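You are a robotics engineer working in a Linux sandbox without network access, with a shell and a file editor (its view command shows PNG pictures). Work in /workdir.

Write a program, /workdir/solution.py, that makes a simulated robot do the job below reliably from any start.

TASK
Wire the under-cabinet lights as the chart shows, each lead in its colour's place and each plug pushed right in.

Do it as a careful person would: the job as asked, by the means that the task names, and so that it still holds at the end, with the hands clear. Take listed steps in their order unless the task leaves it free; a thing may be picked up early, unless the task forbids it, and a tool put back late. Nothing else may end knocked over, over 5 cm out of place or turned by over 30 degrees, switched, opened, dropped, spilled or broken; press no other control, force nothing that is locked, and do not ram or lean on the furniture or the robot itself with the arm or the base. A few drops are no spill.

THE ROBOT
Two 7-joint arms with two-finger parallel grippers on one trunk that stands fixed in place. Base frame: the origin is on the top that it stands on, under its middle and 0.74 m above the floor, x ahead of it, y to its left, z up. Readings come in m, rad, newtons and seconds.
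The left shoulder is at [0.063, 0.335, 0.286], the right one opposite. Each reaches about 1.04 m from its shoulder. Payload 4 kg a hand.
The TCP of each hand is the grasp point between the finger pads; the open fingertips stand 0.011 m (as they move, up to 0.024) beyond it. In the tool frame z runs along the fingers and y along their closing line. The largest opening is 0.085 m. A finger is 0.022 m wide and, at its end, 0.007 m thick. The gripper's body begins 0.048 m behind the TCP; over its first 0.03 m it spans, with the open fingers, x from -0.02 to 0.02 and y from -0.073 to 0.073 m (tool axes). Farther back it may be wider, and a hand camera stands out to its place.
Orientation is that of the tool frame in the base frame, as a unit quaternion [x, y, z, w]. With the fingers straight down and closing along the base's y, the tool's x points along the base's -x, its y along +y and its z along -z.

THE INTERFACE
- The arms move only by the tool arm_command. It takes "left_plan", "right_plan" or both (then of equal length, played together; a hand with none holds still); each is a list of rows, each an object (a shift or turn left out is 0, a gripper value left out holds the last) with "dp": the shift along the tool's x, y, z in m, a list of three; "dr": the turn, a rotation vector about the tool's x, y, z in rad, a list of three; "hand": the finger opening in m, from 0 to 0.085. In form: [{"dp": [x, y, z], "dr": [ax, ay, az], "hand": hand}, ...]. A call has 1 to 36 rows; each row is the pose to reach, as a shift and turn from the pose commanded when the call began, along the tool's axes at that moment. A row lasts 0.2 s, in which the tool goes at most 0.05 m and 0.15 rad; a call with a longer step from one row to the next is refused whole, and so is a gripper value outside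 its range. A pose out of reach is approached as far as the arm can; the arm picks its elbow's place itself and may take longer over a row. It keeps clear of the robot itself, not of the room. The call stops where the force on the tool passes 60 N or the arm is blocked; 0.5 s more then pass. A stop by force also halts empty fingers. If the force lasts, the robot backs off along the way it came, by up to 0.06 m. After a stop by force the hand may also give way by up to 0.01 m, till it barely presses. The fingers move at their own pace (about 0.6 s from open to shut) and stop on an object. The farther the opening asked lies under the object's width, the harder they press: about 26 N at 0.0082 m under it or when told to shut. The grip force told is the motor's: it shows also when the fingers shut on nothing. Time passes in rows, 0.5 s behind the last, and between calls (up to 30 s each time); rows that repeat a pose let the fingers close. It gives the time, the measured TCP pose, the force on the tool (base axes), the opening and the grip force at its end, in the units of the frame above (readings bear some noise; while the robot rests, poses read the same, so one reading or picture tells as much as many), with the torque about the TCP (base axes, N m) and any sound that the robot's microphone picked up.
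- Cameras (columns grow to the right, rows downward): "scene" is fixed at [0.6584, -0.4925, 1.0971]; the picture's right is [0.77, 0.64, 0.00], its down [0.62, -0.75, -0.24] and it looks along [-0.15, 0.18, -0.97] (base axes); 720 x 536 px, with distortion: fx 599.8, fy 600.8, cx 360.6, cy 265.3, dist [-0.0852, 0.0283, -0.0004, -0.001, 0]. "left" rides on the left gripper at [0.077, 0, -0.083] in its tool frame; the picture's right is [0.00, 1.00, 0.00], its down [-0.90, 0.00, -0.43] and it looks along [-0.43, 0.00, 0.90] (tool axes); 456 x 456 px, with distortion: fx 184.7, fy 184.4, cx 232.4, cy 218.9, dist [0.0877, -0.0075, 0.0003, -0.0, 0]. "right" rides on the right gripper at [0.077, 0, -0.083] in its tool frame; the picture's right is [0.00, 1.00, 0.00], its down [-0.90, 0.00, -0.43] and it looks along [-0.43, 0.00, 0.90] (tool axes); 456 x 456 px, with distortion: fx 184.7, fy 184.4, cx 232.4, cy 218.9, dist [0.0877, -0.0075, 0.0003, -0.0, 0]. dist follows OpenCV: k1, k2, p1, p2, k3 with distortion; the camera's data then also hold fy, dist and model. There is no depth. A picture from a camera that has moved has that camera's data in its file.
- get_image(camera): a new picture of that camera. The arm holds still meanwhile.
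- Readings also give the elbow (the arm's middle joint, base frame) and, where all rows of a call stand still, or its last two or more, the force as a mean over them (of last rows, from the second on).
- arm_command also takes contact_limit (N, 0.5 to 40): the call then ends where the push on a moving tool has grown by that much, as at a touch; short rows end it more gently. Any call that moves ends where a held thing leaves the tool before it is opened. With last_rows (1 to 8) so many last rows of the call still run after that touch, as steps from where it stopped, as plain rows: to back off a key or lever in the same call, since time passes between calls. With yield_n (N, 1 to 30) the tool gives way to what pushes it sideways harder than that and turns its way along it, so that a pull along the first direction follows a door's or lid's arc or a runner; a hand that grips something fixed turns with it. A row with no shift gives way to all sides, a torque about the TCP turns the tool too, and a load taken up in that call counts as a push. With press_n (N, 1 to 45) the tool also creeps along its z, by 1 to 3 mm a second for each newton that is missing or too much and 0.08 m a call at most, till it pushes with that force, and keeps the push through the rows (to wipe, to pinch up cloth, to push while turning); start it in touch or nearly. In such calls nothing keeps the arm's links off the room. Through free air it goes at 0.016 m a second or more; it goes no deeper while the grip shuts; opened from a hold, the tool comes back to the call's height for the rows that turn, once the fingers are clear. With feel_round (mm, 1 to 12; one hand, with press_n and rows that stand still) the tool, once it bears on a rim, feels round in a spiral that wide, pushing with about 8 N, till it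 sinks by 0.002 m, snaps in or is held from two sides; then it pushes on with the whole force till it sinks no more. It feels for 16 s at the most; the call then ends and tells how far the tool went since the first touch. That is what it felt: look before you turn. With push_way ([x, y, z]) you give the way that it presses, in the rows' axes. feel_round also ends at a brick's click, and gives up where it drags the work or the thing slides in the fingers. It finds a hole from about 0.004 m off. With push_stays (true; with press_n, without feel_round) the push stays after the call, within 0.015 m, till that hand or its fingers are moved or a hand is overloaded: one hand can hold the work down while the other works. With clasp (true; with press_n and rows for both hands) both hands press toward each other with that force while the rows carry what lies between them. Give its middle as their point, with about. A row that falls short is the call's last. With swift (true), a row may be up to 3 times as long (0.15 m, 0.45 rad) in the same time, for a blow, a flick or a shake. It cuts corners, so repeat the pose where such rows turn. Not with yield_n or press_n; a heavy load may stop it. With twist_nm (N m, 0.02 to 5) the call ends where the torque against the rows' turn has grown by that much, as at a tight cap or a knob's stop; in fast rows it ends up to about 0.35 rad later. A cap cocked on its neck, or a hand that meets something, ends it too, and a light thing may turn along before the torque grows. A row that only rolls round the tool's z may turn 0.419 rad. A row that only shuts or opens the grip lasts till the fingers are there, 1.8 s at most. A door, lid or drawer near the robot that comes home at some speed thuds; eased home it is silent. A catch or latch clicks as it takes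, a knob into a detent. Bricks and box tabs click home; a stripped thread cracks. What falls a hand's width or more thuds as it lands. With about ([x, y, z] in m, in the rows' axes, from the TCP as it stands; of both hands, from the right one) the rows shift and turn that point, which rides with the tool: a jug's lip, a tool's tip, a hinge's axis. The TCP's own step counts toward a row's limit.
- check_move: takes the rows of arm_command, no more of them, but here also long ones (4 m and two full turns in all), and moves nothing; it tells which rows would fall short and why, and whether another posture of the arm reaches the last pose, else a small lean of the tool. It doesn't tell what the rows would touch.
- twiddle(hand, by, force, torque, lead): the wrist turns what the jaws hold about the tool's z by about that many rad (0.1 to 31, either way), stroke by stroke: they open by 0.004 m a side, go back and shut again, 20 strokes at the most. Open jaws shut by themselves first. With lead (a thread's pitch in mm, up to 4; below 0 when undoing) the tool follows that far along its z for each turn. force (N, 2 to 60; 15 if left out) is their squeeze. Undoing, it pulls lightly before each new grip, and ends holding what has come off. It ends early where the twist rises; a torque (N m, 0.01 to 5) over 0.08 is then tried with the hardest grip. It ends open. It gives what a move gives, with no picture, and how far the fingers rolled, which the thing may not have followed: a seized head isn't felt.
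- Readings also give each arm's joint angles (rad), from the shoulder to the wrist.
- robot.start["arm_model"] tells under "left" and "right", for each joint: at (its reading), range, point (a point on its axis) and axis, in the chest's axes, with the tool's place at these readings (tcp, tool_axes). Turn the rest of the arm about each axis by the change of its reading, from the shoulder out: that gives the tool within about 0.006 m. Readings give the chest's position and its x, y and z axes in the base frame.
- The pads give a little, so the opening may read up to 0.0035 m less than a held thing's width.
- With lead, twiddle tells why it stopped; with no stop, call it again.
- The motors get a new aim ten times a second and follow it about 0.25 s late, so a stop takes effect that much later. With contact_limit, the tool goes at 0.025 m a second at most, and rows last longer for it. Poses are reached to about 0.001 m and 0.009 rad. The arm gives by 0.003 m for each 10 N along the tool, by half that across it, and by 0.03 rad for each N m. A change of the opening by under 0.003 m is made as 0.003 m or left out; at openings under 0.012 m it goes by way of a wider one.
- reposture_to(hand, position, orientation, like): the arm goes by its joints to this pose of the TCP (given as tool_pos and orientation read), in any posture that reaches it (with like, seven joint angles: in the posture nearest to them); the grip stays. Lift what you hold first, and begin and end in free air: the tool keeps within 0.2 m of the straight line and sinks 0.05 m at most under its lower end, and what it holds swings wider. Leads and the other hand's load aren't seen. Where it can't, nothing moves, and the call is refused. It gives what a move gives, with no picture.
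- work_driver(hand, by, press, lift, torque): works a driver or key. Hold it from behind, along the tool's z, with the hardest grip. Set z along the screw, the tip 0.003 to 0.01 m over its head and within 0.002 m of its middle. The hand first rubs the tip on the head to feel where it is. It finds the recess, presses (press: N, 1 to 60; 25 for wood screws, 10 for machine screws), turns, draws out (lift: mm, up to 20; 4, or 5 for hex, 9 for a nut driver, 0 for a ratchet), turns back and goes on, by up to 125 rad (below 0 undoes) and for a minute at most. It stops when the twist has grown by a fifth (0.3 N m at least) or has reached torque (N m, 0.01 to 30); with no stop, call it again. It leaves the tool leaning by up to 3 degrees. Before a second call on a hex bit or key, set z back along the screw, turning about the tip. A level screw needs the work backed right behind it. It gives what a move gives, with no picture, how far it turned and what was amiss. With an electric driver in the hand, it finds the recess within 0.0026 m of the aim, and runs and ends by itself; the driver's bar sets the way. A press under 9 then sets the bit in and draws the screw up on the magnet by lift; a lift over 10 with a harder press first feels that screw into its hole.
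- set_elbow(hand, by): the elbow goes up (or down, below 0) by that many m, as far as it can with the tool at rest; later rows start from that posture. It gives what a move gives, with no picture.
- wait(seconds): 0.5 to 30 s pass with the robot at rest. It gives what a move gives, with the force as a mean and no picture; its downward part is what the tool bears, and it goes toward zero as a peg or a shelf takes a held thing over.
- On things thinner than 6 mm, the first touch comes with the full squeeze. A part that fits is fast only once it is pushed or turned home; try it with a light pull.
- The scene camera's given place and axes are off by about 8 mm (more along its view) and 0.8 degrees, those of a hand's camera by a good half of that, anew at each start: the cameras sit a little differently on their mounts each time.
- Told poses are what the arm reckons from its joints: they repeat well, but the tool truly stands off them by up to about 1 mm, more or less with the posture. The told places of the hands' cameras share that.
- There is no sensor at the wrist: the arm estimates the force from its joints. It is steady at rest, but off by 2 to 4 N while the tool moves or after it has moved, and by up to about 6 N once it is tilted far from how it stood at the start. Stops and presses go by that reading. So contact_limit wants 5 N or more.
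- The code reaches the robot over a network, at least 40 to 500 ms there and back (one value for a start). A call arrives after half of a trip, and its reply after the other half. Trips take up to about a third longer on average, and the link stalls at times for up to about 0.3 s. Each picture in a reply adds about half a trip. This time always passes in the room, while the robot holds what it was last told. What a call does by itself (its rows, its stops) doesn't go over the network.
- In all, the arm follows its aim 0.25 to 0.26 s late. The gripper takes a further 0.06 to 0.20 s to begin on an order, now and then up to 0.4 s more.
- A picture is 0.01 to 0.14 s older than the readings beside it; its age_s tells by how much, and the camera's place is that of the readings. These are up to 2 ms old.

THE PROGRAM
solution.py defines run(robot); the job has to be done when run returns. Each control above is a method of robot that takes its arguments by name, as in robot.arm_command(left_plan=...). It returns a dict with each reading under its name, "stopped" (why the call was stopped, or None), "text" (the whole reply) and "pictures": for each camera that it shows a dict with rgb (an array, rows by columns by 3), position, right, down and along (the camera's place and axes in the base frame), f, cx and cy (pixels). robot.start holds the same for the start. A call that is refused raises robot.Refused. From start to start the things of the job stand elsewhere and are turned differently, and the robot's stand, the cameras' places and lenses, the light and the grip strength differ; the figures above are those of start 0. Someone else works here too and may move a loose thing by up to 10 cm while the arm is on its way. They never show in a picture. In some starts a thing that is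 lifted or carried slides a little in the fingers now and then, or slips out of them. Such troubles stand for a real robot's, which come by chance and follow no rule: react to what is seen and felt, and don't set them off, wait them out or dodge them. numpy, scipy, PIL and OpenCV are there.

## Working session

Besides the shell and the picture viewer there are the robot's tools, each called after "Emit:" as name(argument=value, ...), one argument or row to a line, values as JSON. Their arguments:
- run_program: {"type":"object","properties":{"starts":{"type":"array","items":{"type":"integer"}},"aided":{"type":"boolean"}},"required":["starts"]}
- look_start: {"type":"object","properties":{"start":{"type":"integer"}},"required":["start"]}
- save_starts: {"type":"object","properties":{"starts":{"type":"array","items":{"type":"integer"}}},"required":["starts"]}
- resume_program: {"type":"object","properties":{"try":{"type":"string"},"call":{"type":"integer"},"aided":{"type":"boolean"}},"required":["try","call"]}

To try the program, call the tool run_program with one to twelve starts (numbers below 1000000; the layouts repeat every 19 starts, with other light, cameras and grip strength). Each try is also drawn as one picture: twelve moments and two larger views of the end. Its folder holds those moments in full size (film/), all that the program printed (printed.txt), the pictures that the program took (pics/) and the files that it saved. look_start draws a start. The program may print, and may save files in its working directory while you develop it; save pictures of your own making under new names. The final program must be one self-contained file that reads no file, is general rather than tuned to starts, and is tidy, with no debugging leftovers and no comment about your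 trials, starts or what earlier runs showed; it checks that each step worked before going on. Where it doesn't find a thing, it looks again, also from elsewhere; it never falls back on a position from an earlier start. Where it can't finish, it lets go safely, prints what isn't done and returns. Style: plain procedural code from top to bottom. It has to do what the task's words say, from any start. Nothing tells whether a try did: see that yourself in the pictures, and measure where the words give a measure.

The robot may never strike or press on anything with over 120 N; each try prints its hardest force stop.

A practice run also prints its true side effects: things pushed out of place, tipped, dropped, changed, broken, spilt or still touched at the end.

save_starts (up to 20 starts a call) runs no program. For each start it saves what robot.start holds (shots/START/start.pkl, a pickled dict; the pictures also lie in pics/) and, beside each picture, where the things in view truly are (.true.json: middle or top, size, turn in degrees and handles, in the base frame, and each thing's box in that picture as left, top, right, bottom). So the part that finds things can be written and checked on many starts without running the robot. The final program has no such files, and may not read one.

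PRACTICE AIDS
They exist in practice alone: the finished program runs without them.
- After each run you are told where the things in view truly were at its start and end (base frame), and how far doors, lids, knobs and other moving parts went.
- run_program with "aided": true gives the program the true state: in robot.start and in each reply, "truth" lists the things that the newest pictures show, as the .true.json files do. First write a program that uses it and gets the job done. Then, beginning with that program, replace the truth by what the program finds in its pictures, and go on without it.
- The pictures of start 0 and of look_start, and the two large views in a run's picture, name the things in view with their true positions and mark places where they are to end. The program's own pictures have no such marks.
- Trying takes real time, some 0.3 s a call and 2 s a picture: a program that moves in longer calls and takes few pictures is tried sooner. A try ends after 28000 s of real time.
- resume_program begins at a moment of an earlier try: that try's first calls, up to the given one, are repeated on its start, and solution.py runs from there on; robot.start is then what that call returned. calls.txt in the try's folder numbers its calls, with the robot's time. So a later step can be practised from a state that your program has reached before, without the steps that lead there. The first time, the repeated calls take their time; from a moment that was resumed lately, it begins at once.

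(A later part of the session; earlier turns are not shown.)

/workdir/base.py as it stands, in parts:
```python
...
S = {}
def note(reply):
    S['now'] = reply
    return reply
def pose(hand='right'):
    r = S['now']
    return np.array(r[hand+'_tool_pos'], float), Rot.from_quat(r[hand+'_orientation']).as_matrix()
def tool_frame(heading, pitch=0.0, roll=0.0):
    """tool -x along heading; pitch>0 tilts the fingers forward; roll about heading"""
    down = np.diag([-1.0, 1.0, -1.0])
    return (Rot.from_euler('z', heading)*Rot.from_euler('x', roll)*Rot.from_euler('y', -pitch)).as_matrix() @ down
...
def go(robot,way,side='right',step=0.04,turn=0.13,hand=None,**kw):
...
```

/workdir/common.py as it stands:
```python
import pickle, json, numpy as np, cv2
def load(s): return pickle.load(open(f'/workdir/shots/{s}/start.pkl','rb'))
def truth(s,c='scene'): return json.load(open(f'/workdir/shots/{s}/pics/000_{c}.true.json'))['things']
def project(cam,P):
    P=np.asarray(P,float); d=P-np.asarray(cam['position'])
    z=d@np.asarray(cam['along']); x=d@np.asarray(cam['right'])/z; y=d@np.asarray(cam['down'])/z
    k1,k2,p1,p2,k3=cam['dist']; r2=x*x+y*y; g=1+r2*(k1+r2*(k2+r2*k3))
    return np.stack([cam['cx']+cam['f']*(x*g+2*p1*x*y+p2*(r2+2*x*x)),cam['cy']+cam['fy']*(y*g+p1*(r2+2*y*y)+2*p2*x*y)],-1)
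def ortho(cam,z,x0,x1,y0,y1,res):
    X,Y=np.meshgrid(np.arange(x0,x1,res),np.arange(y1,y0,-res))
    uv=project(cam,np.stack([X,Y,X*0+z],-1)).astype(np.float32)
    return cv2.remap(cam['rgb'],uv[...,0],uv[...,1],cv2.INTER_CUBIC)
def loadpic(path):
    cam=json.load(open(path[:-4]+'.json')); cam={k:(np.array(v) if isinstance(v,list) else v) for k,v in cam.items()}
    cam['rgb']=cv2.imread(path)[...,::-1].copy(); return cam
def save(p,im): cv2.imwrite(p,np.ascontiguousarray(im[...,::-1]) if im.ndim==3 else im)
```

```bash
cd /workdir && ls runs/002_start0 runs/002_start0/pics && cat runs/002_start0/calls.txt | cut -c1-200 && sed -n 2,24p runs/002_start0/printed.txt
cat >> common.py <<'EOF'
def sheet(files,out,cols=3,scale=1.0,crop=None):
    ims=[]
    for f in files:
        im=cv2.imread(f)
        if crop: im=im[crop[1]:crop[3],crop[0]:crop[2]]
        im=cv2.resize(im,None,fx=scale,fy=scale,interpolation=cv2.INTER_CUBIC)
        cv2.putText(im,f.split('/')[-1][:-4],(4,14),0,0.45,(0,255,255),1); ims.append(im)
    h=max(i.shape[0] for i in ims); w=max(i.shape[1] for i in ims)
    ims=[cv2.copyMakeBorder(i,0,h-i.shape[0],0,w-i.shape[1],0) for i in ims]
    while len(ims)%cols: ims.append(ims[0]*0)
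    cv2.imwrite(out,np.vstack([np.hstack(ims[k:k+cols]) for k in range(0,len(ims),cols)]))
EOF
python3 -c "
from common import *
import glob
f=sorted(glob.glob('runs/002_start0/pics/*right.png'))
print(f)
sheet(f[-13:-7],'v/a.png',3,1.15); sheet(f[-7:],'v/b.png',4,1)"
```

```text
runs/002_start0:
calls.txt
film
film.png
pics
printed.txt
solution.py

runs/002_start0/pics:
000_left.json
000_left.png
000_right.json
000_right.png
000_scene.json
000_scene.png
004_right.json
004_right.png
006_right.json
006_right.png
008_right.json
008_right.png
011_right.json
011_right.png
013_right.json
013_right.png
015_right.json
015_right.png
017_right.json
017_right.png
020_right.json
020_right.png
022_right.json
022_right.png
025_right.json
025_right.png
027_right.json
027_right.png
029_right.json
029_right.png
032_right.json
032_right.png
033_scene.json
033_scene.png
1 1.6 s arm_command
2 5.2 s arm_command
3 5.3 s get_image
4 6.5 s arm_command
5 6.6 s get_image
6 7.5 s arm_command
7 7.5 s get_image
8 10.8 s arm_command
9 10.9 s get_image
10 12.0 s arm_command
11 12.0 s get_image
12 13.9 s arm_command
13 14.0 s get_image
14 15.2 s arm_command
15 15.3 s get_image
16 17.2 s arm_command
17 17.3 s get_image
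18 19.7 s arm_command
19 19.8 s get_image
20 22.4 s arm_command
21 22.5 s get_image
22 24.1 s arm_command
23 24.2 s get_image
24 26.3 s arm_command
25 26.4 s get_image
26 28.4 s arm_command
27 28.5 s get_image
28 28.7 s get_image
t: 1.6
left_tool_pos: [0.5418, -0.0246, 0.3971]
left_orientation: [0.001, 1.0, -0.002, 0.002]
left_wrist_force: [0.7, -0.8, -2.0]
left_moment: [0.03, 0.11, -0.03]
left_opening: 0.0853
left_grip_force: 0.0
left_joint angles: [0.63, 0.855, -0.016, 0.239, 0.012, 2.044, 2.508]
left_elbow: [0.3199, 0.147, 0.5621]
left hand out of reach, approached as far as the arm can: row 3 (row 3: joint 6 at its end (1 is at the shoulder); short by 0.01 m and 0.0 rad)
right_tool_pos: [0.4182, -0.6254, 0.2934]
right_orientation: [0.0, 1.0, 0.0, 0.0]
right_wrist_force: [0.4, -0.3, -0.1]
right_moment: [-0.01, 0.09, -0.01]
right_opening: 0.0853
right_grip_force: 0.1
right_joint angles: [-0.557, 0.386, 0.202, 1.424, -0.079, 1.34, -2.379]
right_elbow: [0.192, -0.4191, 0.6749]
left joints allow a turn about the tool's z of: [0.524, -5.585]
chest position: [0.0, -0.0001, 0.2859]
chest axes: [[1.0, -0.0001, 0.0], [0.0001, 1.0, 0.0], [0.0, 0.0, 1.0]] []
[0.27, -0.25, 0.1] 0 0 0 t: 5.2
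left_tool_pos: [0.5419, -0.0243, 0.3964]
['runs/002_start0/pics/000_right.png', 'runs/002_start0/pics/004_right.png', 'runs/002_start0/pics/006_right.png', 'runs/002_start0/pics/008_right.png', 'runs/002_start0/pics/011_right.png', 'runs/002_start0/pics/013_right.png', 'runs/002_start0/pics/015_right.png', 'runs/002_start0/pics/017_right.png', 'runs/002_start0/pics/020_right.png', 'runs/002_start0/pics/022_right.png', 'runs/002_start0/pics/025_right.png', 'runs/002_start0/pics/027_right.png', 'runs/002_start0/pics/029_right.png', 'runs/002_start0/pics/032_right.png']
```

View /workdir/v/a.png

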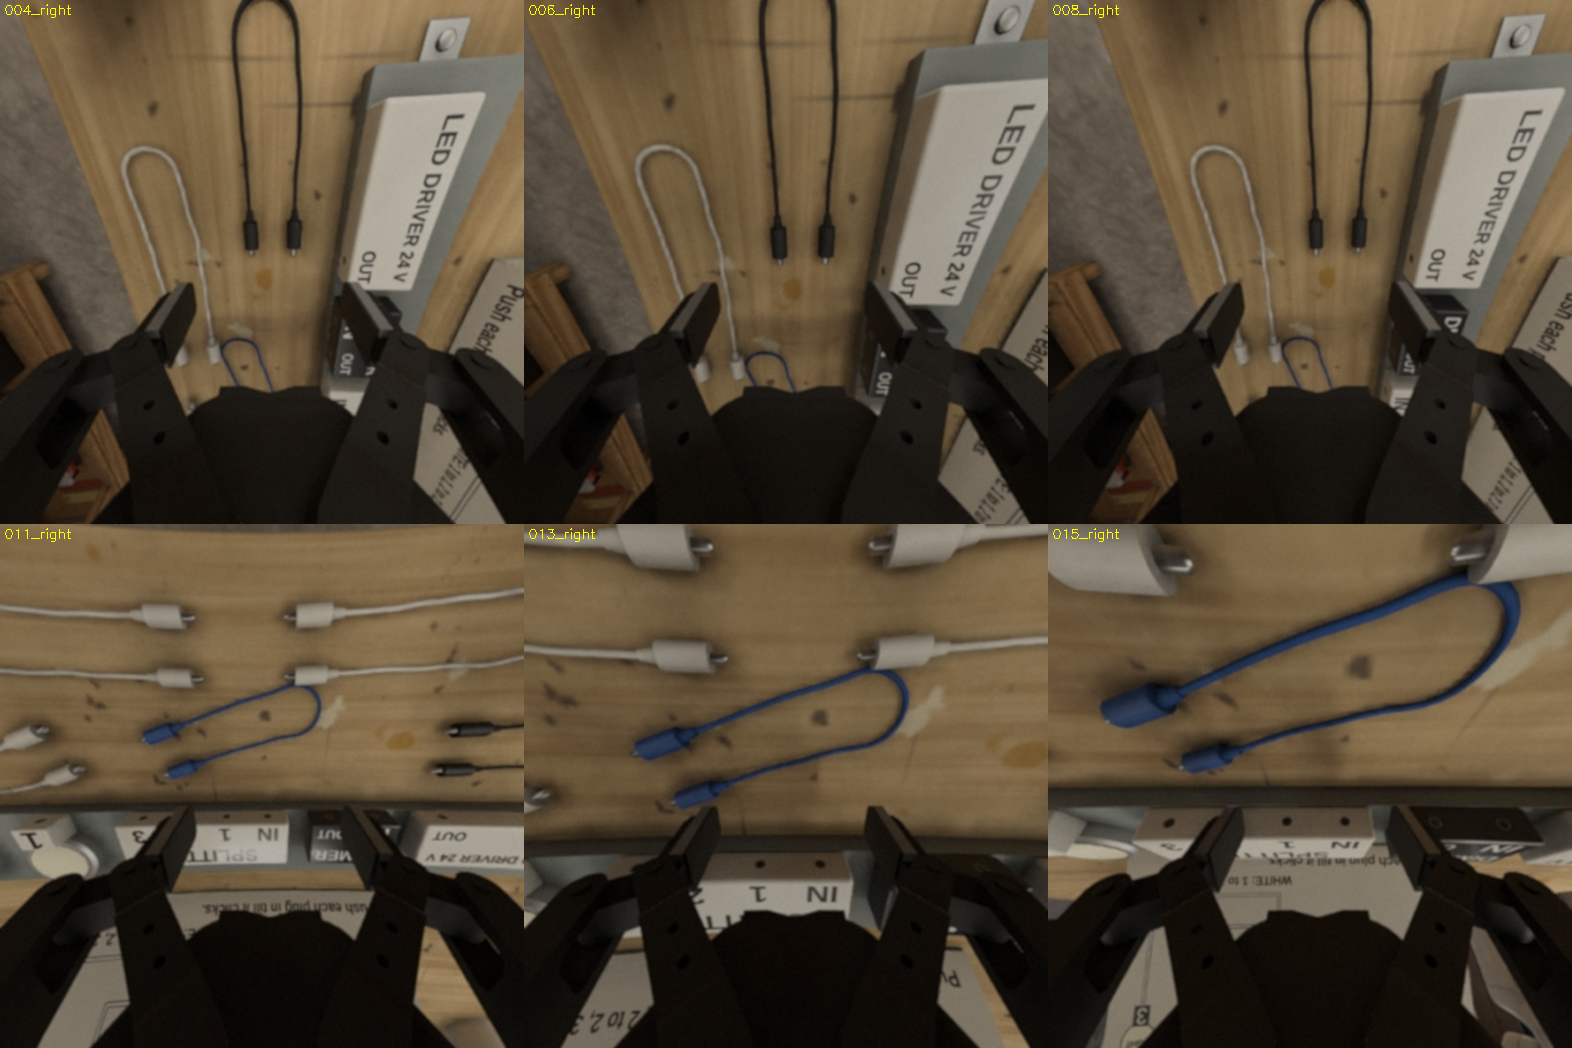

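View /workdir/v/b.png

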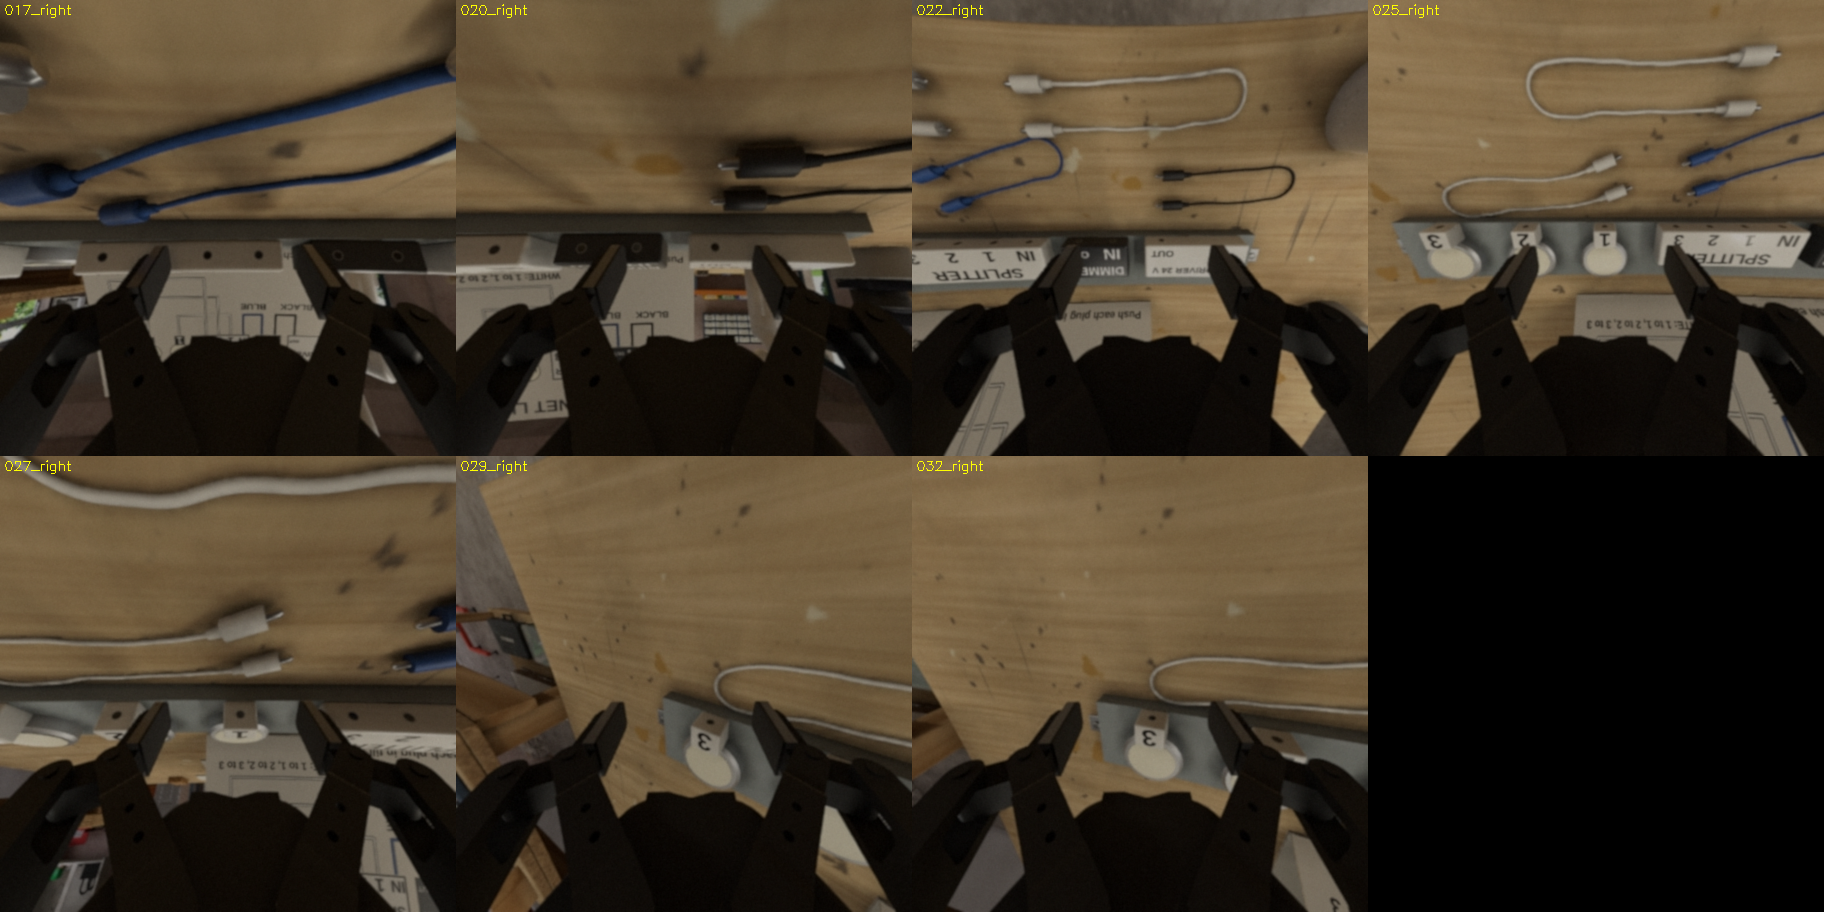

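```bash
cd /workdir && grep -E "^\[0|right_tool_pos|right_joint|right hand|right_wrist|stop" runs/002_start0/printed.txt | cut -c1-220 | tail -n +4| head -60
```

```text
[0.27, -0.25, 0.1] 0 0 0 t: 5.2
right_tool_pos: [0.2695, -0.2497, 0.0994]
right_wrist_force: [-0.8, 0.7, 0.2]
right_joint angles: [0.944, 0.26, 0.696, 2.506, -0.367, 0.463, -3.075]
[0.27, -0.266, 0.04] 0 0 0 t: 6.5
right_tool_pos: [0.2706, -0.2548, 0.0804]
right_wrist_force: [0.2, 0.6, 0.3]
right_joint angles: [0.675, 0.307, 0.417, 2.531, -0.363, 0.351, -3.074]
right hand out of reach, approached as far as the arm can: row 1 (row 1: joint 4, 7 at its end (1 is at the shoulder); short by 0.011 m and 0.0 rad)
[0.27, -0.266, 0.1] 0 0 0 t: 7.5
right_tool_pos: [0.2709, -0.2659, 0.1008]
right_wrist_force: [0.2, 0.1, -0.7]
right_joint angles: [0.768, 0.232, 0.576, 2.517, -0.298, 0.447, -3.075]
[0.45, -0.24, 0.12] 90 0 0 t: 10.8
right_tool_pos: [0.4498, -0.2399, 0.1195]
right_wrist_force: [-0.3, -0.1, -1.4]
right_joint angles: [0.384, 0.469, 0.218, 1.941, -0.14, 0.75, -1.656]
[0.47, -0.23, 0.05] 90 0 0 t: 12.0
right_tool_pos: [0.4698, -0.2298, 0.0493]
right_wrist_force: [0.0, -0.7, 0.2]
right_joint angles: [0.36, 0.642, 0.178, 1.93, -0.197, 0.586, -1.618]
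[0.47, -0.22, 0.05] 90 30 0 t: 13.9
right_tool_pos: [0.4702, -0.2192, 0.0503]
right_wrist_force: [-0.5, 0.4, 0.8]
right_joint angles: [-0.368, 0.763, -0.374, 1.974, -0.532, 0.546, -1.014]
[0.47, -0.22, 0.04] 90 50 0 t: 15.2
right_tool_pos: [0.4706, -0.2204, 0.0407]
right_wrist_force: [1.2, 0.6, -1.1]
right_joint angles: [-0.663, 1.025, -0.545, 1.897, -0.604, 0.677, -0.733]
[0.3, -0.22, 0.05] 90 45 0 t: 17.2
right_tool_pos: [0.2993, -0.2196, 0.0501]
right_wrist_force: [-0.1, 0.7, -0.3]
right_joint angles: [-0.927, 0.96, -0.689, 2.449, -0.707, 0.262, -0.463]
[0.3, -0.24, 0.15] 90 0 0 t: 19.7
right_tool_pos: [0.2996, -0.2407, 0.1495]
right_wrist_force: [-0.1, -0.5, -1.2]
right_joint angles: [0.408, 0.134, 0.068, 2.325, -0.019, 0.682, -1.902]
[0.67, -0.22, 0.15] 90 0 0 t: 22.4
right_tool_pos: [0.6703, -0.2187, 0.1503]
right_wrist_force: [-0.8, 0.2, -0.3]
right_joint angles: [0.236, 0.873, 0.129, 1.011, -0.099, 1.269, -1.689]
[0.67, -0.22, 0.05] 90 30 0 t: 24.1
right_tool_pos: [0.6709, -0.2189, 0.0504]
right_wrist_force: [0.4, 0.9, -0.5]
right_joint angles: [-0.171, 1.037, -0.201, 1.182, -0.422, 1.007, -1.258]
[0.86, -0.22, 0.08] 90 0 -30 t: 26.3
right_tool_pos: [0.86, -0.2208, 0.0787]
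right_wrist_force: [-0.6, -1.0, -0.6]
right_joint angles: [0.264, 1.087, 0.25, 0.939, -0.199, 0.621, -1.646]
[0.86, -0.22, 0.08] 90 0 30 t: 28.4
right_tool_pos: [0.8588, -0.2205, 0.0793]
right_wrist_force: [-0.8, 0.1, -0.6]
right_joint angles: [0.155, 1.417, 0.264, 0.052, -0.225, 1.421, -1.717]
right hand out of reach, approached as far as the arm can: row 3 (row 3: joint 4 at its end (1 is at the shoulder); short by 0.001 m and 0.087 rad)
dict_keys(['stopped', 'text', 'taken', 'truth', 'pictures']) taken
```

```bash
cd /workdir && cat >> common.py <<'EOF'
def ortho_y(cam,y,x0,x1,z0,z1,res):
    X,Z=np.meshgrid(np.arange(x0,x1,res),np.arange(z1,z0,-res))
    uv=project(cam,np.stack([X,X*0+y,Z],-1)).astype(np.float32)
    return cv2.remap(cam['rgb'],uv[...,0],uv[...,1],cv2.INTER_CUBIC)
def ray(cam,uv):
    K=np.array([[cam['f'],0,cam['cx']],[0,cam['fy'],cam['cy']],[0,0,1]])
    n=cv2.undistortPointsIter(np.asarray(uv,float).reshape(-1,1,2),K,np.asarray(cam['dist'],float),None,None,(3,50,1e-9)).reshape(-1,2)
    d=n[:,:1]*cam['right']+n[:,1:]*cam['down']+cam['along']
    return d/np.linalg.norm(d,axis=1,keepdims=True)
def tri(obs):
    A=np.zeros((3,3));b=np.zeros(3)
    for cam,uv in obs:
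        d=ray(cam,uv)[0]; M=np.eye(3)-np.outer(d,d); A+=M; b+=M@cam['position']
    return np.linalg.solve(A,b)
EOF
python3 -c "
from common import *
c={k:loadpic(f'runs/002_start0/pics/{k:03d}_right.png') for k in [11,13,15,17,20,22,25,27,29,32]}
P=tri([(c[13],[(819-524)/1.15,(864-524)/1.15]),(c[17],[259,255]),(c[11],[265/1.15,(818-524)/1.15]),(c[15],[(1344-1048)/1.15,(822-524)/1.15])]);print(P)
ims=[np.clip(ortho_y(c[k],P[1],0.14,0.94,-0.005,0.055,0.0005)*1.7,0,255).astype(np.uint8) for k in c]
save('v/a.png',np.vstack(ims))
"
```

```text
[ 0.45092195 -0.18779986  0.02576362]
```

View /workdir/v/a.png

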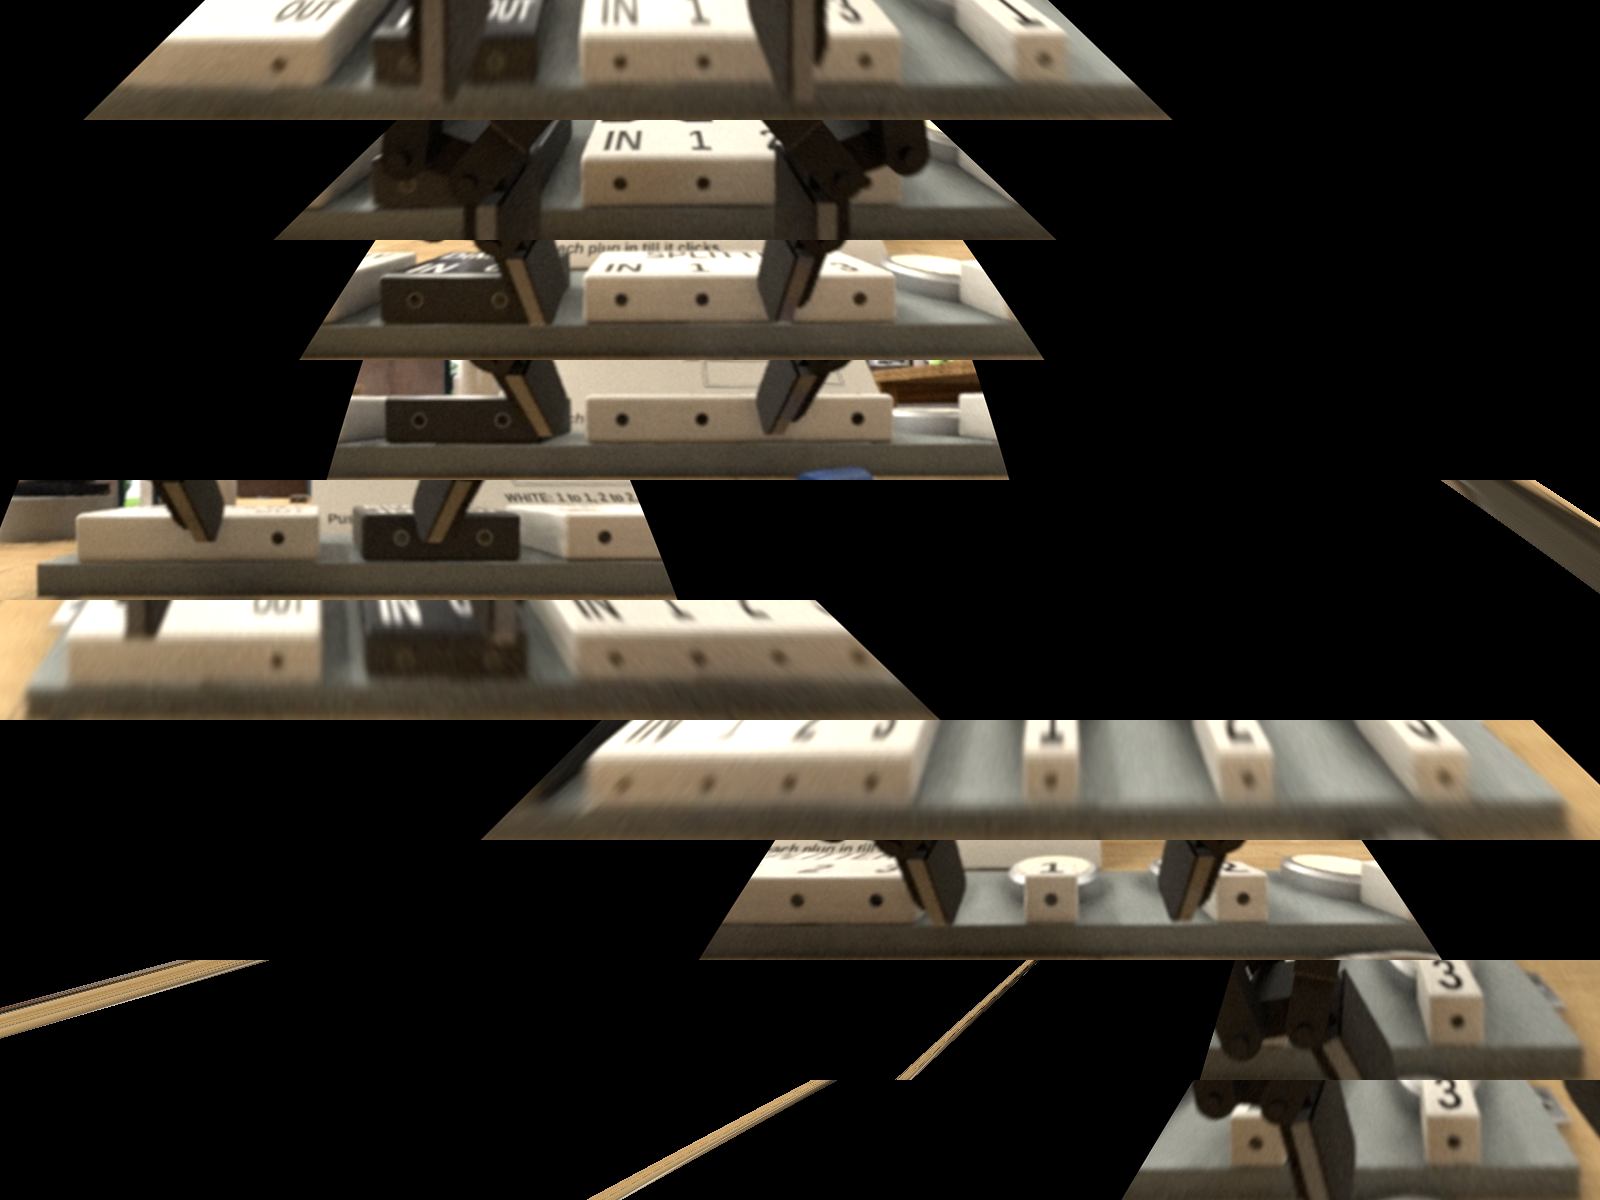

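```bash
cd /workdir && cat >> base.py <<'EOF'
CAM=np.array([0.077,0,-0.083])
def view(target,dist,heading,pitch,roll=0):
    R=tool_frame(*np.radians([heading,pitch,roll]))
    along=R@np.array([-0.43,0,0.903])
    return np.array(target)-dist*along-R@CAM,R
def park(robot):
    p,R=pose('left')
    go(robot,[([p[0]-0.03,p[1],0.37],R)],side='left')
    go(robot,[([0.35,0.35,0.38],R)],side='left')
def snap(robot,name):
    r=robot.get_image(camera='right')
    import pickle
    pickle.dump((r['pictures']['right'],{k:v for k,v in S['now'].items() if k!='pictures'}),open(name+'.pkl','wb'))
    return r
EOF
cat > e1.py <<'EOF'
def run(robot):
    note(robot.start)
    park(robot)
    k=0
    for x in [0.30,0.40,0.50,0.62,0.74,0.84]:
        ro=0 if x<0.7 else -20
        for d,h,pi in [(0.16,90,35),(0.17,125,30),(0.17,55,30),(0.16,90,10),(0.22,90,45)]:
            p,R=view([x,-0.188,0.026],d,h,pi,ro)
            r=go(robot,[(p,R)])
            print(x,d,h,pi,p.round(3),r['right_tool_pos'],r['stopped'],'reach' in r['text'],r['right_joint angles'])
            snap(robot,f'c{k:02d}');k+=1
    for x,h in [(0.7,90),(0.6,180),(0.5,270),(0.5,180),(0.5,90),(0.5,20),(0.35,90)]:
        p,R=view([x,-0.27,0.0],0.22,h,-20)
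        r=go(robot,[(p,R)])
        print(x,h,p.round(3),r['right_tool_pos'],r['stopped'],'reach' in r['text'],r['right_joint angles'])
        snap(robot,f'c{k:02d}');k+=1
    robot.get_image(camera='scene')
EOF
cat base.py e1.py > solution.py
```

```text
(no output)
```

Emit:
run_program(
  starts=[0],
)

```text
start 0: the program ran to its end; ended at 91 s after 77 calls; force stops 0; side effects: none; picture: runs/003_start0/film.png
truly, at the start (base frame, m): black lead middle [0.175, -0.248, 0.003]; black plug middle [0.264, -0.266, 0.007], turned 105.0 degrees; black plug middle [0.263, -0.226, 0.007], turned -94.0 degrees; blue lead middle [0.46, -0.275, 0.003]; blue plug middle [0.551, -0.265, 0.007], turned 114.0 degrees; blue plug middle [0.537, -0.228, 0.007], turned -74.0 degrees; white lead middle [0.778, -0.217, 0.002]; white plug middle [0.666, -0.26, 0.007], turned 114.0 degrees; white plug middle [0.65, -0.223, 0.007], turned -70.0 degrees; white lead middle [0.29, -0.341, 0.002]; white plug middle [0.414, -0.355, 0.007], turned 96.0 degrees; white plug middle [0.413, -0.315, 0.007], turned -92.0 degrees; white lead middle [0.651, -0.333, 0.002]; white plug middle [0.527, -0.353, 0.007], turned 93.0 degrees; white plug middle [0.527, -0.313, 0.007], turned -95.0 degrees; wiring chart middle [0.501, 0.055, 0.133], turned 0.0 degrees
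truly, at the end (base frame, m): black lead middle [0.175, -0.248, 0.003]; black plug middle [0.264, -0.266, 0.007], turned 105.0 degrees; black plug middle [0.263, -0.226, 0.007], turned -94.0 degrees; blue lead middle [0.46, -0.275, 0.003]; blue plug middle [0.551, -0.265, 0.007], turned 114.0 degrees; blue plug middle [0.537, -0.228, 0.007], turned -74.0 degrees; white lead middle [0.778, -0.217, 0.002]; white plug middle [0.666, -0.26, 0.007], turned 114.0 degrees; white plug middle [0.65, -0.223, 0.007], turned -70.0 degrees; white lead middle [0.29, -0.341, 0.002]; white plug middle [0.414, -0.355, 0.007], turned 96.0 degrees; white plug middle [0.413, -0.315, 0.007], turned -92.0 degrees; white lead middle [0.651, -0.333, 0.002]; white plug middle [0.527, -0.353, 0.007], turned 93.0 degrees; white plug middle [0.527, -0.313, 0.007], turned -95.0 degrees; wiring chart middle [0.501, 0.055, 0.133], turned 0.0 degrees
916]
0.62 0.17 55 30 [ 0.602 -0.214  0.089] [0.6012, -0.2141, 0.0893] None False [-0.141, 0.7, -0.168, 1.819, -0.812, 0.459, -1.442]
0.62 0.16 90 10 [ 0.62  -0.191  0.088] [0.6209, -0.1912, 0.0872] None False [0.202, 0.824, 0.098, 1.356, -0.297, 0.962, -1.539]
0.62 0.22 90 45 [ 0.62  -0.282  0.095] [0.6192, -0.2814, 0.0956] None False [-0.422, 0.995, -0.241, 1.309, -0.606, 1.164, -0.974]
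0.74 0.16 90 35 [ 0.721 -0.217  0.078] [0.7213, -0.2164, 0.0768] None False [-0.258, 0.991, -0.279, 1.328, -0.663, 0.719, -0.85]
0.74 0.17 125 30 [ 0.741 -0.226  0.085] [0.7404, -0.2268, 0.0862] None False [-0.169, 1.239, -0.232, 0.628, -0.393, 1.4, -0.693]
0.74 0.17 55 30 [ 0.704 -0.202  0.085] [0.7043, -0.2016, 0.0843] None False [-0.016, 0.787, -0.194, 1.723, -0.942, 0.079, -1.248]
0.74 0.16 90 10 [ 0.719 -0.191  0.084] [0.7185, -0.1909, 0.0843] None False [0.291, 0.848, 0.25, 1.407, -0.559, 0.593, -1.278]
0.74 0.22 90 45 [ 0.716 -0.282  0.091] [0.7164, -0.2817, 0.0911] None False [-0.393, 1.059, -0.222, 1.211, -0.792, 1.007, -0.66]
0.84 0.16 90 35 [ 0.821 -0.217  0.078] [0.8211, -0.2171, 0.0775] None False [-0.12, 1.189, -0.07, 0.805, -0.705, 1.004, -1.011]
0.84 0.17 125 30 [ 0.841 -0.226  0.085] [0.8293, -0.2207, 0.0825] None True [-0.108, 1.489, -0.04, 0.066, -0.62, 1.52, -1.045]
0.84 0.17 55 30 [ 0.804 -0.202  0.085] [0.8034, -0.2028, 0.0857] None False [0.161, 0.934, 0.138, 1.325, -0.829, 0.401, -1.504]
0.84 0.16 90 10 [ 0.819 -0.191  0.084] [0.8191, -0.1912, 0.0835] None False [0.239, 1.079, 0.302, 0.887, -0.508, 0.88, -1.415]
0.84 0.22 90 45 [ 0.816 -0.282  0.091] [0.8165, -0.2807, 0.0895] None False [-0.274, 1.307, -0.112, 0.595, -0.778, 1.269, -0.922]
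0.7 90 [ 0.7   -0.247  0.115] [0.7009, -0.2468, 0.116] None False [0.464, 1.075, 0.539, 0.824, -0.134, 1.37, -1.717]
0.6 180 [ 0.577 -0.27   0.115] [0.5766, -0.2694, 0.1153] None False [0.133, 0.538, -0.023, 1.908, 0.204, 0.363, -0.33]
0.5 270 [ 0.5   -0.293  0.115] [0.4995, -0.2941, 0.114] None False [-0.764, 0.843, -0.991, 1.784, 0.428, 0.846, 1.258]
0.5 180 [ 0.477 -0.27   0.115] [0.4771, -0.2695, 0.1146] None False [0.274, 0.382, 0.108, 2.227, 0.117, 0.194, -0.3]
0.5 90 [ 0.5   -0.247  0.115] [0.5, -0.2473, 0.1145] None False [0.925, 0.768, 0.843, 1.719, -0.243, 0.946, -1.644]
0.5 20 [ 0.522 -0.262  0.115] [0.5216, -0.2618, 0.1144] None False [0.654, 0.99, 0.981, 1.342, -0.593, 1.508, -2.459]
0.35 90 [ 0.35  -0.247  0.115] [0.3503, -0.247, 0.1146] None False [1.251, 0.564, 0.941, 2.162, -0.176, 0.759, -1.794]
```

```bash
cd /workdir && ls runs/003_start0 | head -50 | tr '\n' ' ' && python3 -c "
from common import *
import glob
f=sorted(glob.glob('runs/003_start0/pics/*right.png'))
sheet(f[1:6]+f[11:16]+f[-7:-2],'v/a.png',5,0.8)
print(pickle.load(open('runs/003_start0/c00.pkl','rb'))[0]['position'])"
```

```text
c00.pkl c01.pkl c02.pkl c03.pkl c04.pkl c05.pkl c06.pkl c07.pkl c08.pkl c09.pkl c10.pkl c11.pkl c12.pkl c13.pkl c14.pkl c15.pkl c16.pkl c17.pkl c18.pkl c19.pkl c20.pkl c21.pkl c22.pkl c23.pkl c24.pkl c25.pkl c26.pkl c27.pkl c28.pkl c29.pkl c30.pkl c31.pkl c32.pkl c33.pkl c34.pkl c35.pkl c36.pkl calls.txt film film.png pics printed.txt solution.py [ 0.3003 -0.3284  0.1045]
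```

View /workdir/v/a.png

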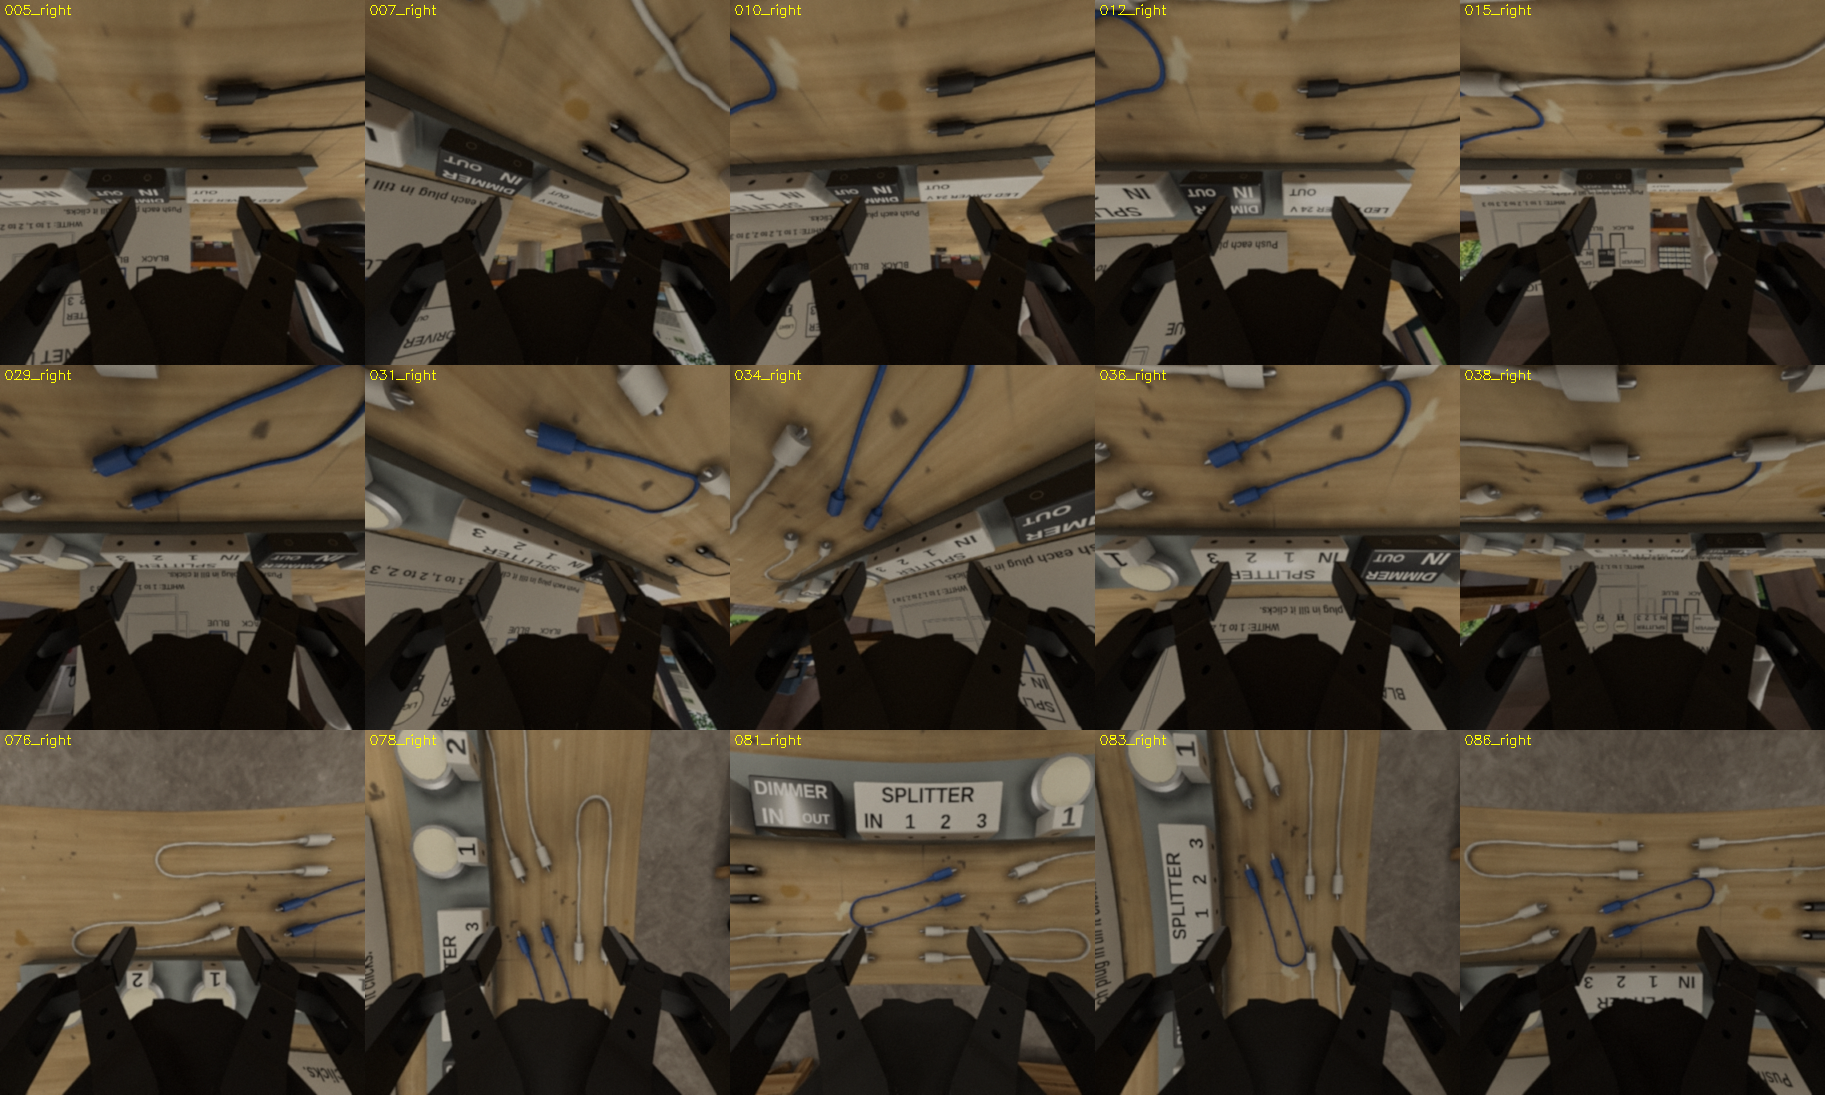

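```bash
cd /workdir && cat > ba.py <<'EOF'
from common import *
from scipy.spatial.transform import Rotation as Rot
from scipy.optimize import least_squares
from scipy import ndimage as ndi
import glob
D=[pickle.load(open(f,'rb')) for f in sorted(glob.glob('runs/003_start0/c*.pkl'))]
X=np.array([0.279,0.343,0.386,0.451,0.492,0.534,0.576,0.665,0.766,0.867])
SK=np.stack([X,X*0-0.188,X*0+0.026],1)
def fix(cam,e,intr=(0,0,0,0)):
    c=dict(cam); M=np.stack([cam['right'],cam['down'],cam['along']],1)
    c['position']=cam['position']+M@e[:3]; M=M@Rot.from_rotvec(e[3:6]).as_matrix()
    c['right'],c['down'],c['along']=M.T
    c['f']=cam['f']+intr[0]; c['fy']=cam['fy']+intr[0]; c['cx']=cam['cx']+intr[1]; c['cy']=cam['cy']+intr[2]; c['dist']=cam['dist']+np.array([intr[3],0,0,0,0])
    return c
res=0.00025
def find(c,P,ring,win):
    im=ortho_y(c,P[1],P[0]-0.015,P[0]+0.015,P[2]-0.015,P[2]+0.015,res).astype(np.float32).mean(2)
    yy,xx=np.mgrid[-26:27,-26:27]*res; r=np.hypot(xx,yy)
    T=(np.exp(-((r-0.004)/0.0009)**2)-0.3*(r<0.0028) if ring else -(r<0.0032).astype(float)).astype(np.float32)
    T=ndi.gaussian_filter(T,2.5)
    m=cv2.matchTemplate(im,T,cv2.TM_CCOEFF_NORMED)
    n=m.shape[0]; g=np.hypot(*np.mgrid[:n,:n]-34)*res
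    mm=np.where(g<win,m,-1); i,j=np.unravel_index(mm.argmax(),m.shape)
    if not(0<i<n-1 and 0<j<n-1): return None,0
    di=(m[i-1,j]-m[i+1,j])/(2*(m[i-1,j]-2*m[i,j]+m[i+1,j])); dj=(m[i,j-1]-m[i,j+1])/(2*(m[i,j-1]-2*m[i,j]+m[i,j+1]))
    Q=np.array([P[0]-0.015+(j+dj+26)*res,P[1],P[2]+0.015-(i+di+26)*res])
    return project(c,Q),m[i,j]
e=np.zeros(6); intr=np.zeros(4)
for it,win in enumerate([0.008,0.004,0.003]):
    obs=[]
    for k,(cam,r) in enumerate(D[:30]):
        c=fix(cam,e,intr)
        for j,P in enumerate(SK):
            uv=project(c,P); d=P-c['position']
            if d@c['along']<0.03 or not(15<uv[0]<440 and 15<uv[1]<243) or d[1]/np.linalg.norm(d)<0.45 or np.linalg.norm(d)>0.24: continue
            u,s=find(c,P,j in(1,2),win)
            if s>(0.55 if j in (1,2) else 0.8): obs.append((k,j,u,s))
    for free in [0,1]:
        def f(p):
            cs=[fix(cam,p[:6],p[6:10]*free) for cam,_ in D[:30]]
            return np.concatenate([project(cs[k],p[10:].reshape(-1,3)[j])-u for k,j,u,s in obs]+[p[6:10]*0.01])
        o=least_squares(f,np.r_[e,intr,SK.ravel()],loss='soft_l1',f_scale=0.5,x_scale='jac')
        print(len(obs),free,np.sqrt(np.mean(o.fun**2)),np.median(abs(o.fun)),o.x[:3]*1e3,np.degrees(o.x[3:6]),o.x[6:10])
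        if not free: e=o.x[:6]; SK=o.x[10:].reshape(-1,3); R=o.fun[:-4].reshape(-1,2)
        if it==2: print((o.x[10:].reshape(-1,3)*1e3).round(1))
for k in range(30):
    ii=[i for i,ob in enumerate(obs) if ob[0]==k]
    if ii: print(k,[obs[i][1] for i in ii],R[ii].mean(0).round(2),R[ii].std(0).round(2))
pickle.dump((e,SK),open('cal0.pkl','wb'))
EOF
python3 ba.py
```

```text
Traceback (most recent call last):
  File "/workdir/ba.py", line 36, in <module>
    u,s=find(c,P,j in(1,2),win)
        ~~~~^^^^^^^^^^^^^^^^^^^
  File "/workdir/ba.py", line 23, in find
    mm=np.where(g<win,m,-1); i,j=np.unravel_index(mm.argmax(),m.shape)
ValueError: operands could not be broadcast together with shapes (68,68) (68,69) () 
```

```bash
cd /workdir && sed -i 's/.astype(np.float32).mean(2)$/.astype(np.float32).mean(2)[:120,:120]/' ba.py && python3 ba.py
```

```text
92 0 0.16734824250432764 0.10826131277940476 [-0.83589851  4.40326488 -7.84534857] [0.03308442 0.267963   0.20343173] [-1.37337731e-19 -3.48471409e-19 -5.44805317e-19 -6.26769940e-19]
92 1 0.15497394911127935 0.10510423176481254 [-1.1943181   4.22491422 -6.92015811] [0.15165793 0.23036307 0.21511055] [-0.96839501 -0.43027096 -0.37905544 -0.00145576]
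97 0 0.1706584352887019 0.10982748737394843 [-0.69420531  4.41003523 -7.83225921] [0.02428208 0.22946139 0.1899143 ] [-1.35006223e-18 -2.23182819e-18  1.14357004e-18 -3.61764445e-18]
97 1 0.15618064697384718 0.10142827904165586 [-1.13935285  4.30685687 -6.846576  ] [0.21623111 0.21125689 0.20059799] [-1.14286161e+00 -4.60207217e-01 -5.76372126e-01 -7.35792677e-04]
97 0 0.17039287179633217 0.10977694428349594 [-0.69680476  4.41550674 -7.83324658] [0.02511518 0.22991712 0.18997912] [-1.81110789e-18 -4.17841291e-19  1.78380313e-18 -2.02877347e-18]
[[ 278.  -186.3   31.3]
 [ 342.9 -186.4   31.4]
 [ 386.8 -186.    31.2]
 [ 449.9 -186.1   31.2]
 [ 491.8 -186.1   31.2]
 [ 532.8 -185.9   31.1]
 [ 573.9 -186.    31.2]
 [ 664.8 -185.9   31.1]
 [ 764.8 -185.8   31.2]
 [ 865.  -185.5   30.8]]
97 1 0.15600794067941803 0.10200359651094004 [-1.13967944  4.3111072  -6.84250921] [0.21735138 0.21180128 0.20061353] [-1.14526934e+00 -4.57826692e-01 -5.77965171e-01 -7.76228847e-04]
[[ 278.1 -186.4   31.2]
 [ 343.  -186.4   31.3]
 [ 387.  -186.1   31.1]
 [ 450.  -186.2   31.1]
 [ 492.  -186.1   31. ]
 [ 532.9 -186.    31. ]
 [ 574.  -186.1   31.1]
 [ 665.  -186.    30.9]
 [ 765.  -185.9   31. ]
 [ 865.1 -185.7   30.8]]
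0 [0, 1, 2, 3] [ 0.17 -0.07] [0.11 0.12]
1 [0, 1, 2] [-0.21 -0.14] [0.13 0.1 ]
2 [0, 1, 2, 3] [-0.09  0.1 ] [0.26 0.05]
3 [0, 1] [-0.13  0.03] [0.   0.07]
4 [0, 1] [0.05 0.04] [0.01 0.03]
5 [0, 1, 2, 3, 4, 5] [-0.01 -0.09] [0.09 0.05]
6 [2, 3, 4, 5] [-0.05  0.05] [0.1  0.04]
7 [0, 1, 2, 3] [-0.12  0.08] [0.13 0.08]
8 [0, 2, 3, 4, 5] [0.02 0.17] [0.1  0.07]
9 [1, 2, 3] [ 0.18 -0.06] [0.03 0.07]
10 [1, 2, 3, 4, 5, 6, 7] [ 0.21 -0.01] [0.14 0.08]
11 [3, 4, 5, 6] [-0.15  0.03] [0.09 0.05]
12 [2, 3, 4, 5, 6] [-0.03 -0.09] [0.06 0.08]
13 [3, 4, 5, 6] [ 0.32 -0.05] [0.12 0.06]
14 [3, 4, 5, 6] [ 0.05 -0.13] [0.06 0.03]
15 [3, 4, 5, 6, 7, 8] [-0.   -0.25] [0.14 0.05]
16 [6, 7] [0.02 0.18] [0.04 0.07]
17 [4, 5, 6, 7] [-0.18  0.2 ] [0.14 0.07]
18 [4, 5, 6, 7] [0.26 0.08] [0.08 0.1 ]
19 [6, 7] [ 0.14 -0.1 ] [0.08 0.04]
20 [8, 9] [ 0.27 -0.26] [0.03 0.09]
21 [8, 9] [-0.18  0.16] [0.12 0.12]
22 [7, 8] [-0.25 -0.05] [0.09 0.02]
23 [7, 8] [-0.15  0.2 ] [0.07 0.08]
24 [7, 8] [-0.    0.22] [0.02 0.04]
25 [9] [ 0.15 -0.03] [0. 0.]
26 [9] [0.07 0.2 ] [0. 0.]
27 [8, 9] [-0.31 -0.27] [0.04 0.08]
28 [8, 9] [-0.08  0.18] [0.04 0.02]
29 [8, 9] [0.11 0.06] [0.08 0.08]
```

```bash
cd /workdir && cat >> common.py <<'EOF'
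from scipy.spatial.transform import Rotation as Rot
def fix(cam,e):
    c=dict(cam); M=np.stack([cam['right'],cam['down'],cam['along']],1)
    c['position']=cam['position']+M@e[:3]; M=M@Rot.from_rotvec(e[3:6]).as_matrix()
    c['right'],c['down'],c['along']=M.T
    return c
def grid(im,x0,y1,res,step=0.01,lab=1):
    im=np.ascontiguousarray(im)
    for x in np.arange(np.ceil(x0/step)*step,x0+im.shape[1]*res,step):
        u=int(round((x-x0)/res)); cv2.line(im,(u,0),(u,8),(255,255,0),1)
        if round(x/step)%lab==0: cv2.putText(im,f'{x*1000:.0f}',(u-10,20),0,0.35,(255,255,0),1)
    for y in np.arange(np.floor(y1/step)*step,y1-im.shape[0]*res,-step):
        v=int(round((y1-y)/res)); cv2.line(im,(0,v),(8,v),(255,255,0),1)
        if round(y/step)%lab==0: cv2.putText(im,f'{y*1000:.0f}',(10,v+4),0,0.35,(255,255,0),1)
    return im
def br(im,g=1.7): return np.clip(im*g,0,255).astype(np.uint8)
EOF
python3 -c "
from common import *
e,SK=pickle.load(open('cal0.pkl','rb'))
L=lambda k: fix(pickle.load(open(f'runs/003_start0/c{k:02d}.pkl','rb'))[0],e)
a=grid(br(ortho(fix(loadpic('runs/002_start0/pics/013_right.png'),e),0.007,0.37,0.57,-0.335,-0.295,0.000125)),0.37,-0.295,0.000125)
b=grid(br(ortho(L(3),0.007,0.20,0.40,-0.285,-0.245,0.000125)),0.20,-0.245,0.000125)
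c=grid(br(ortho_y(L(5),-0.186,0.26,0.46,-0.005,0.055,0.000125)),0.26,0.055,0.000125)
d=grid(br(ortho(L(32),0.043,0.3,0.7,-0.22,-0.1,0.00025)),0.3,-0.1,0.00025)
save('v/a.png',np.vstack([i[:,:1600] for i in (a,b,c,d)]))
"
```

```text
(no output)
```

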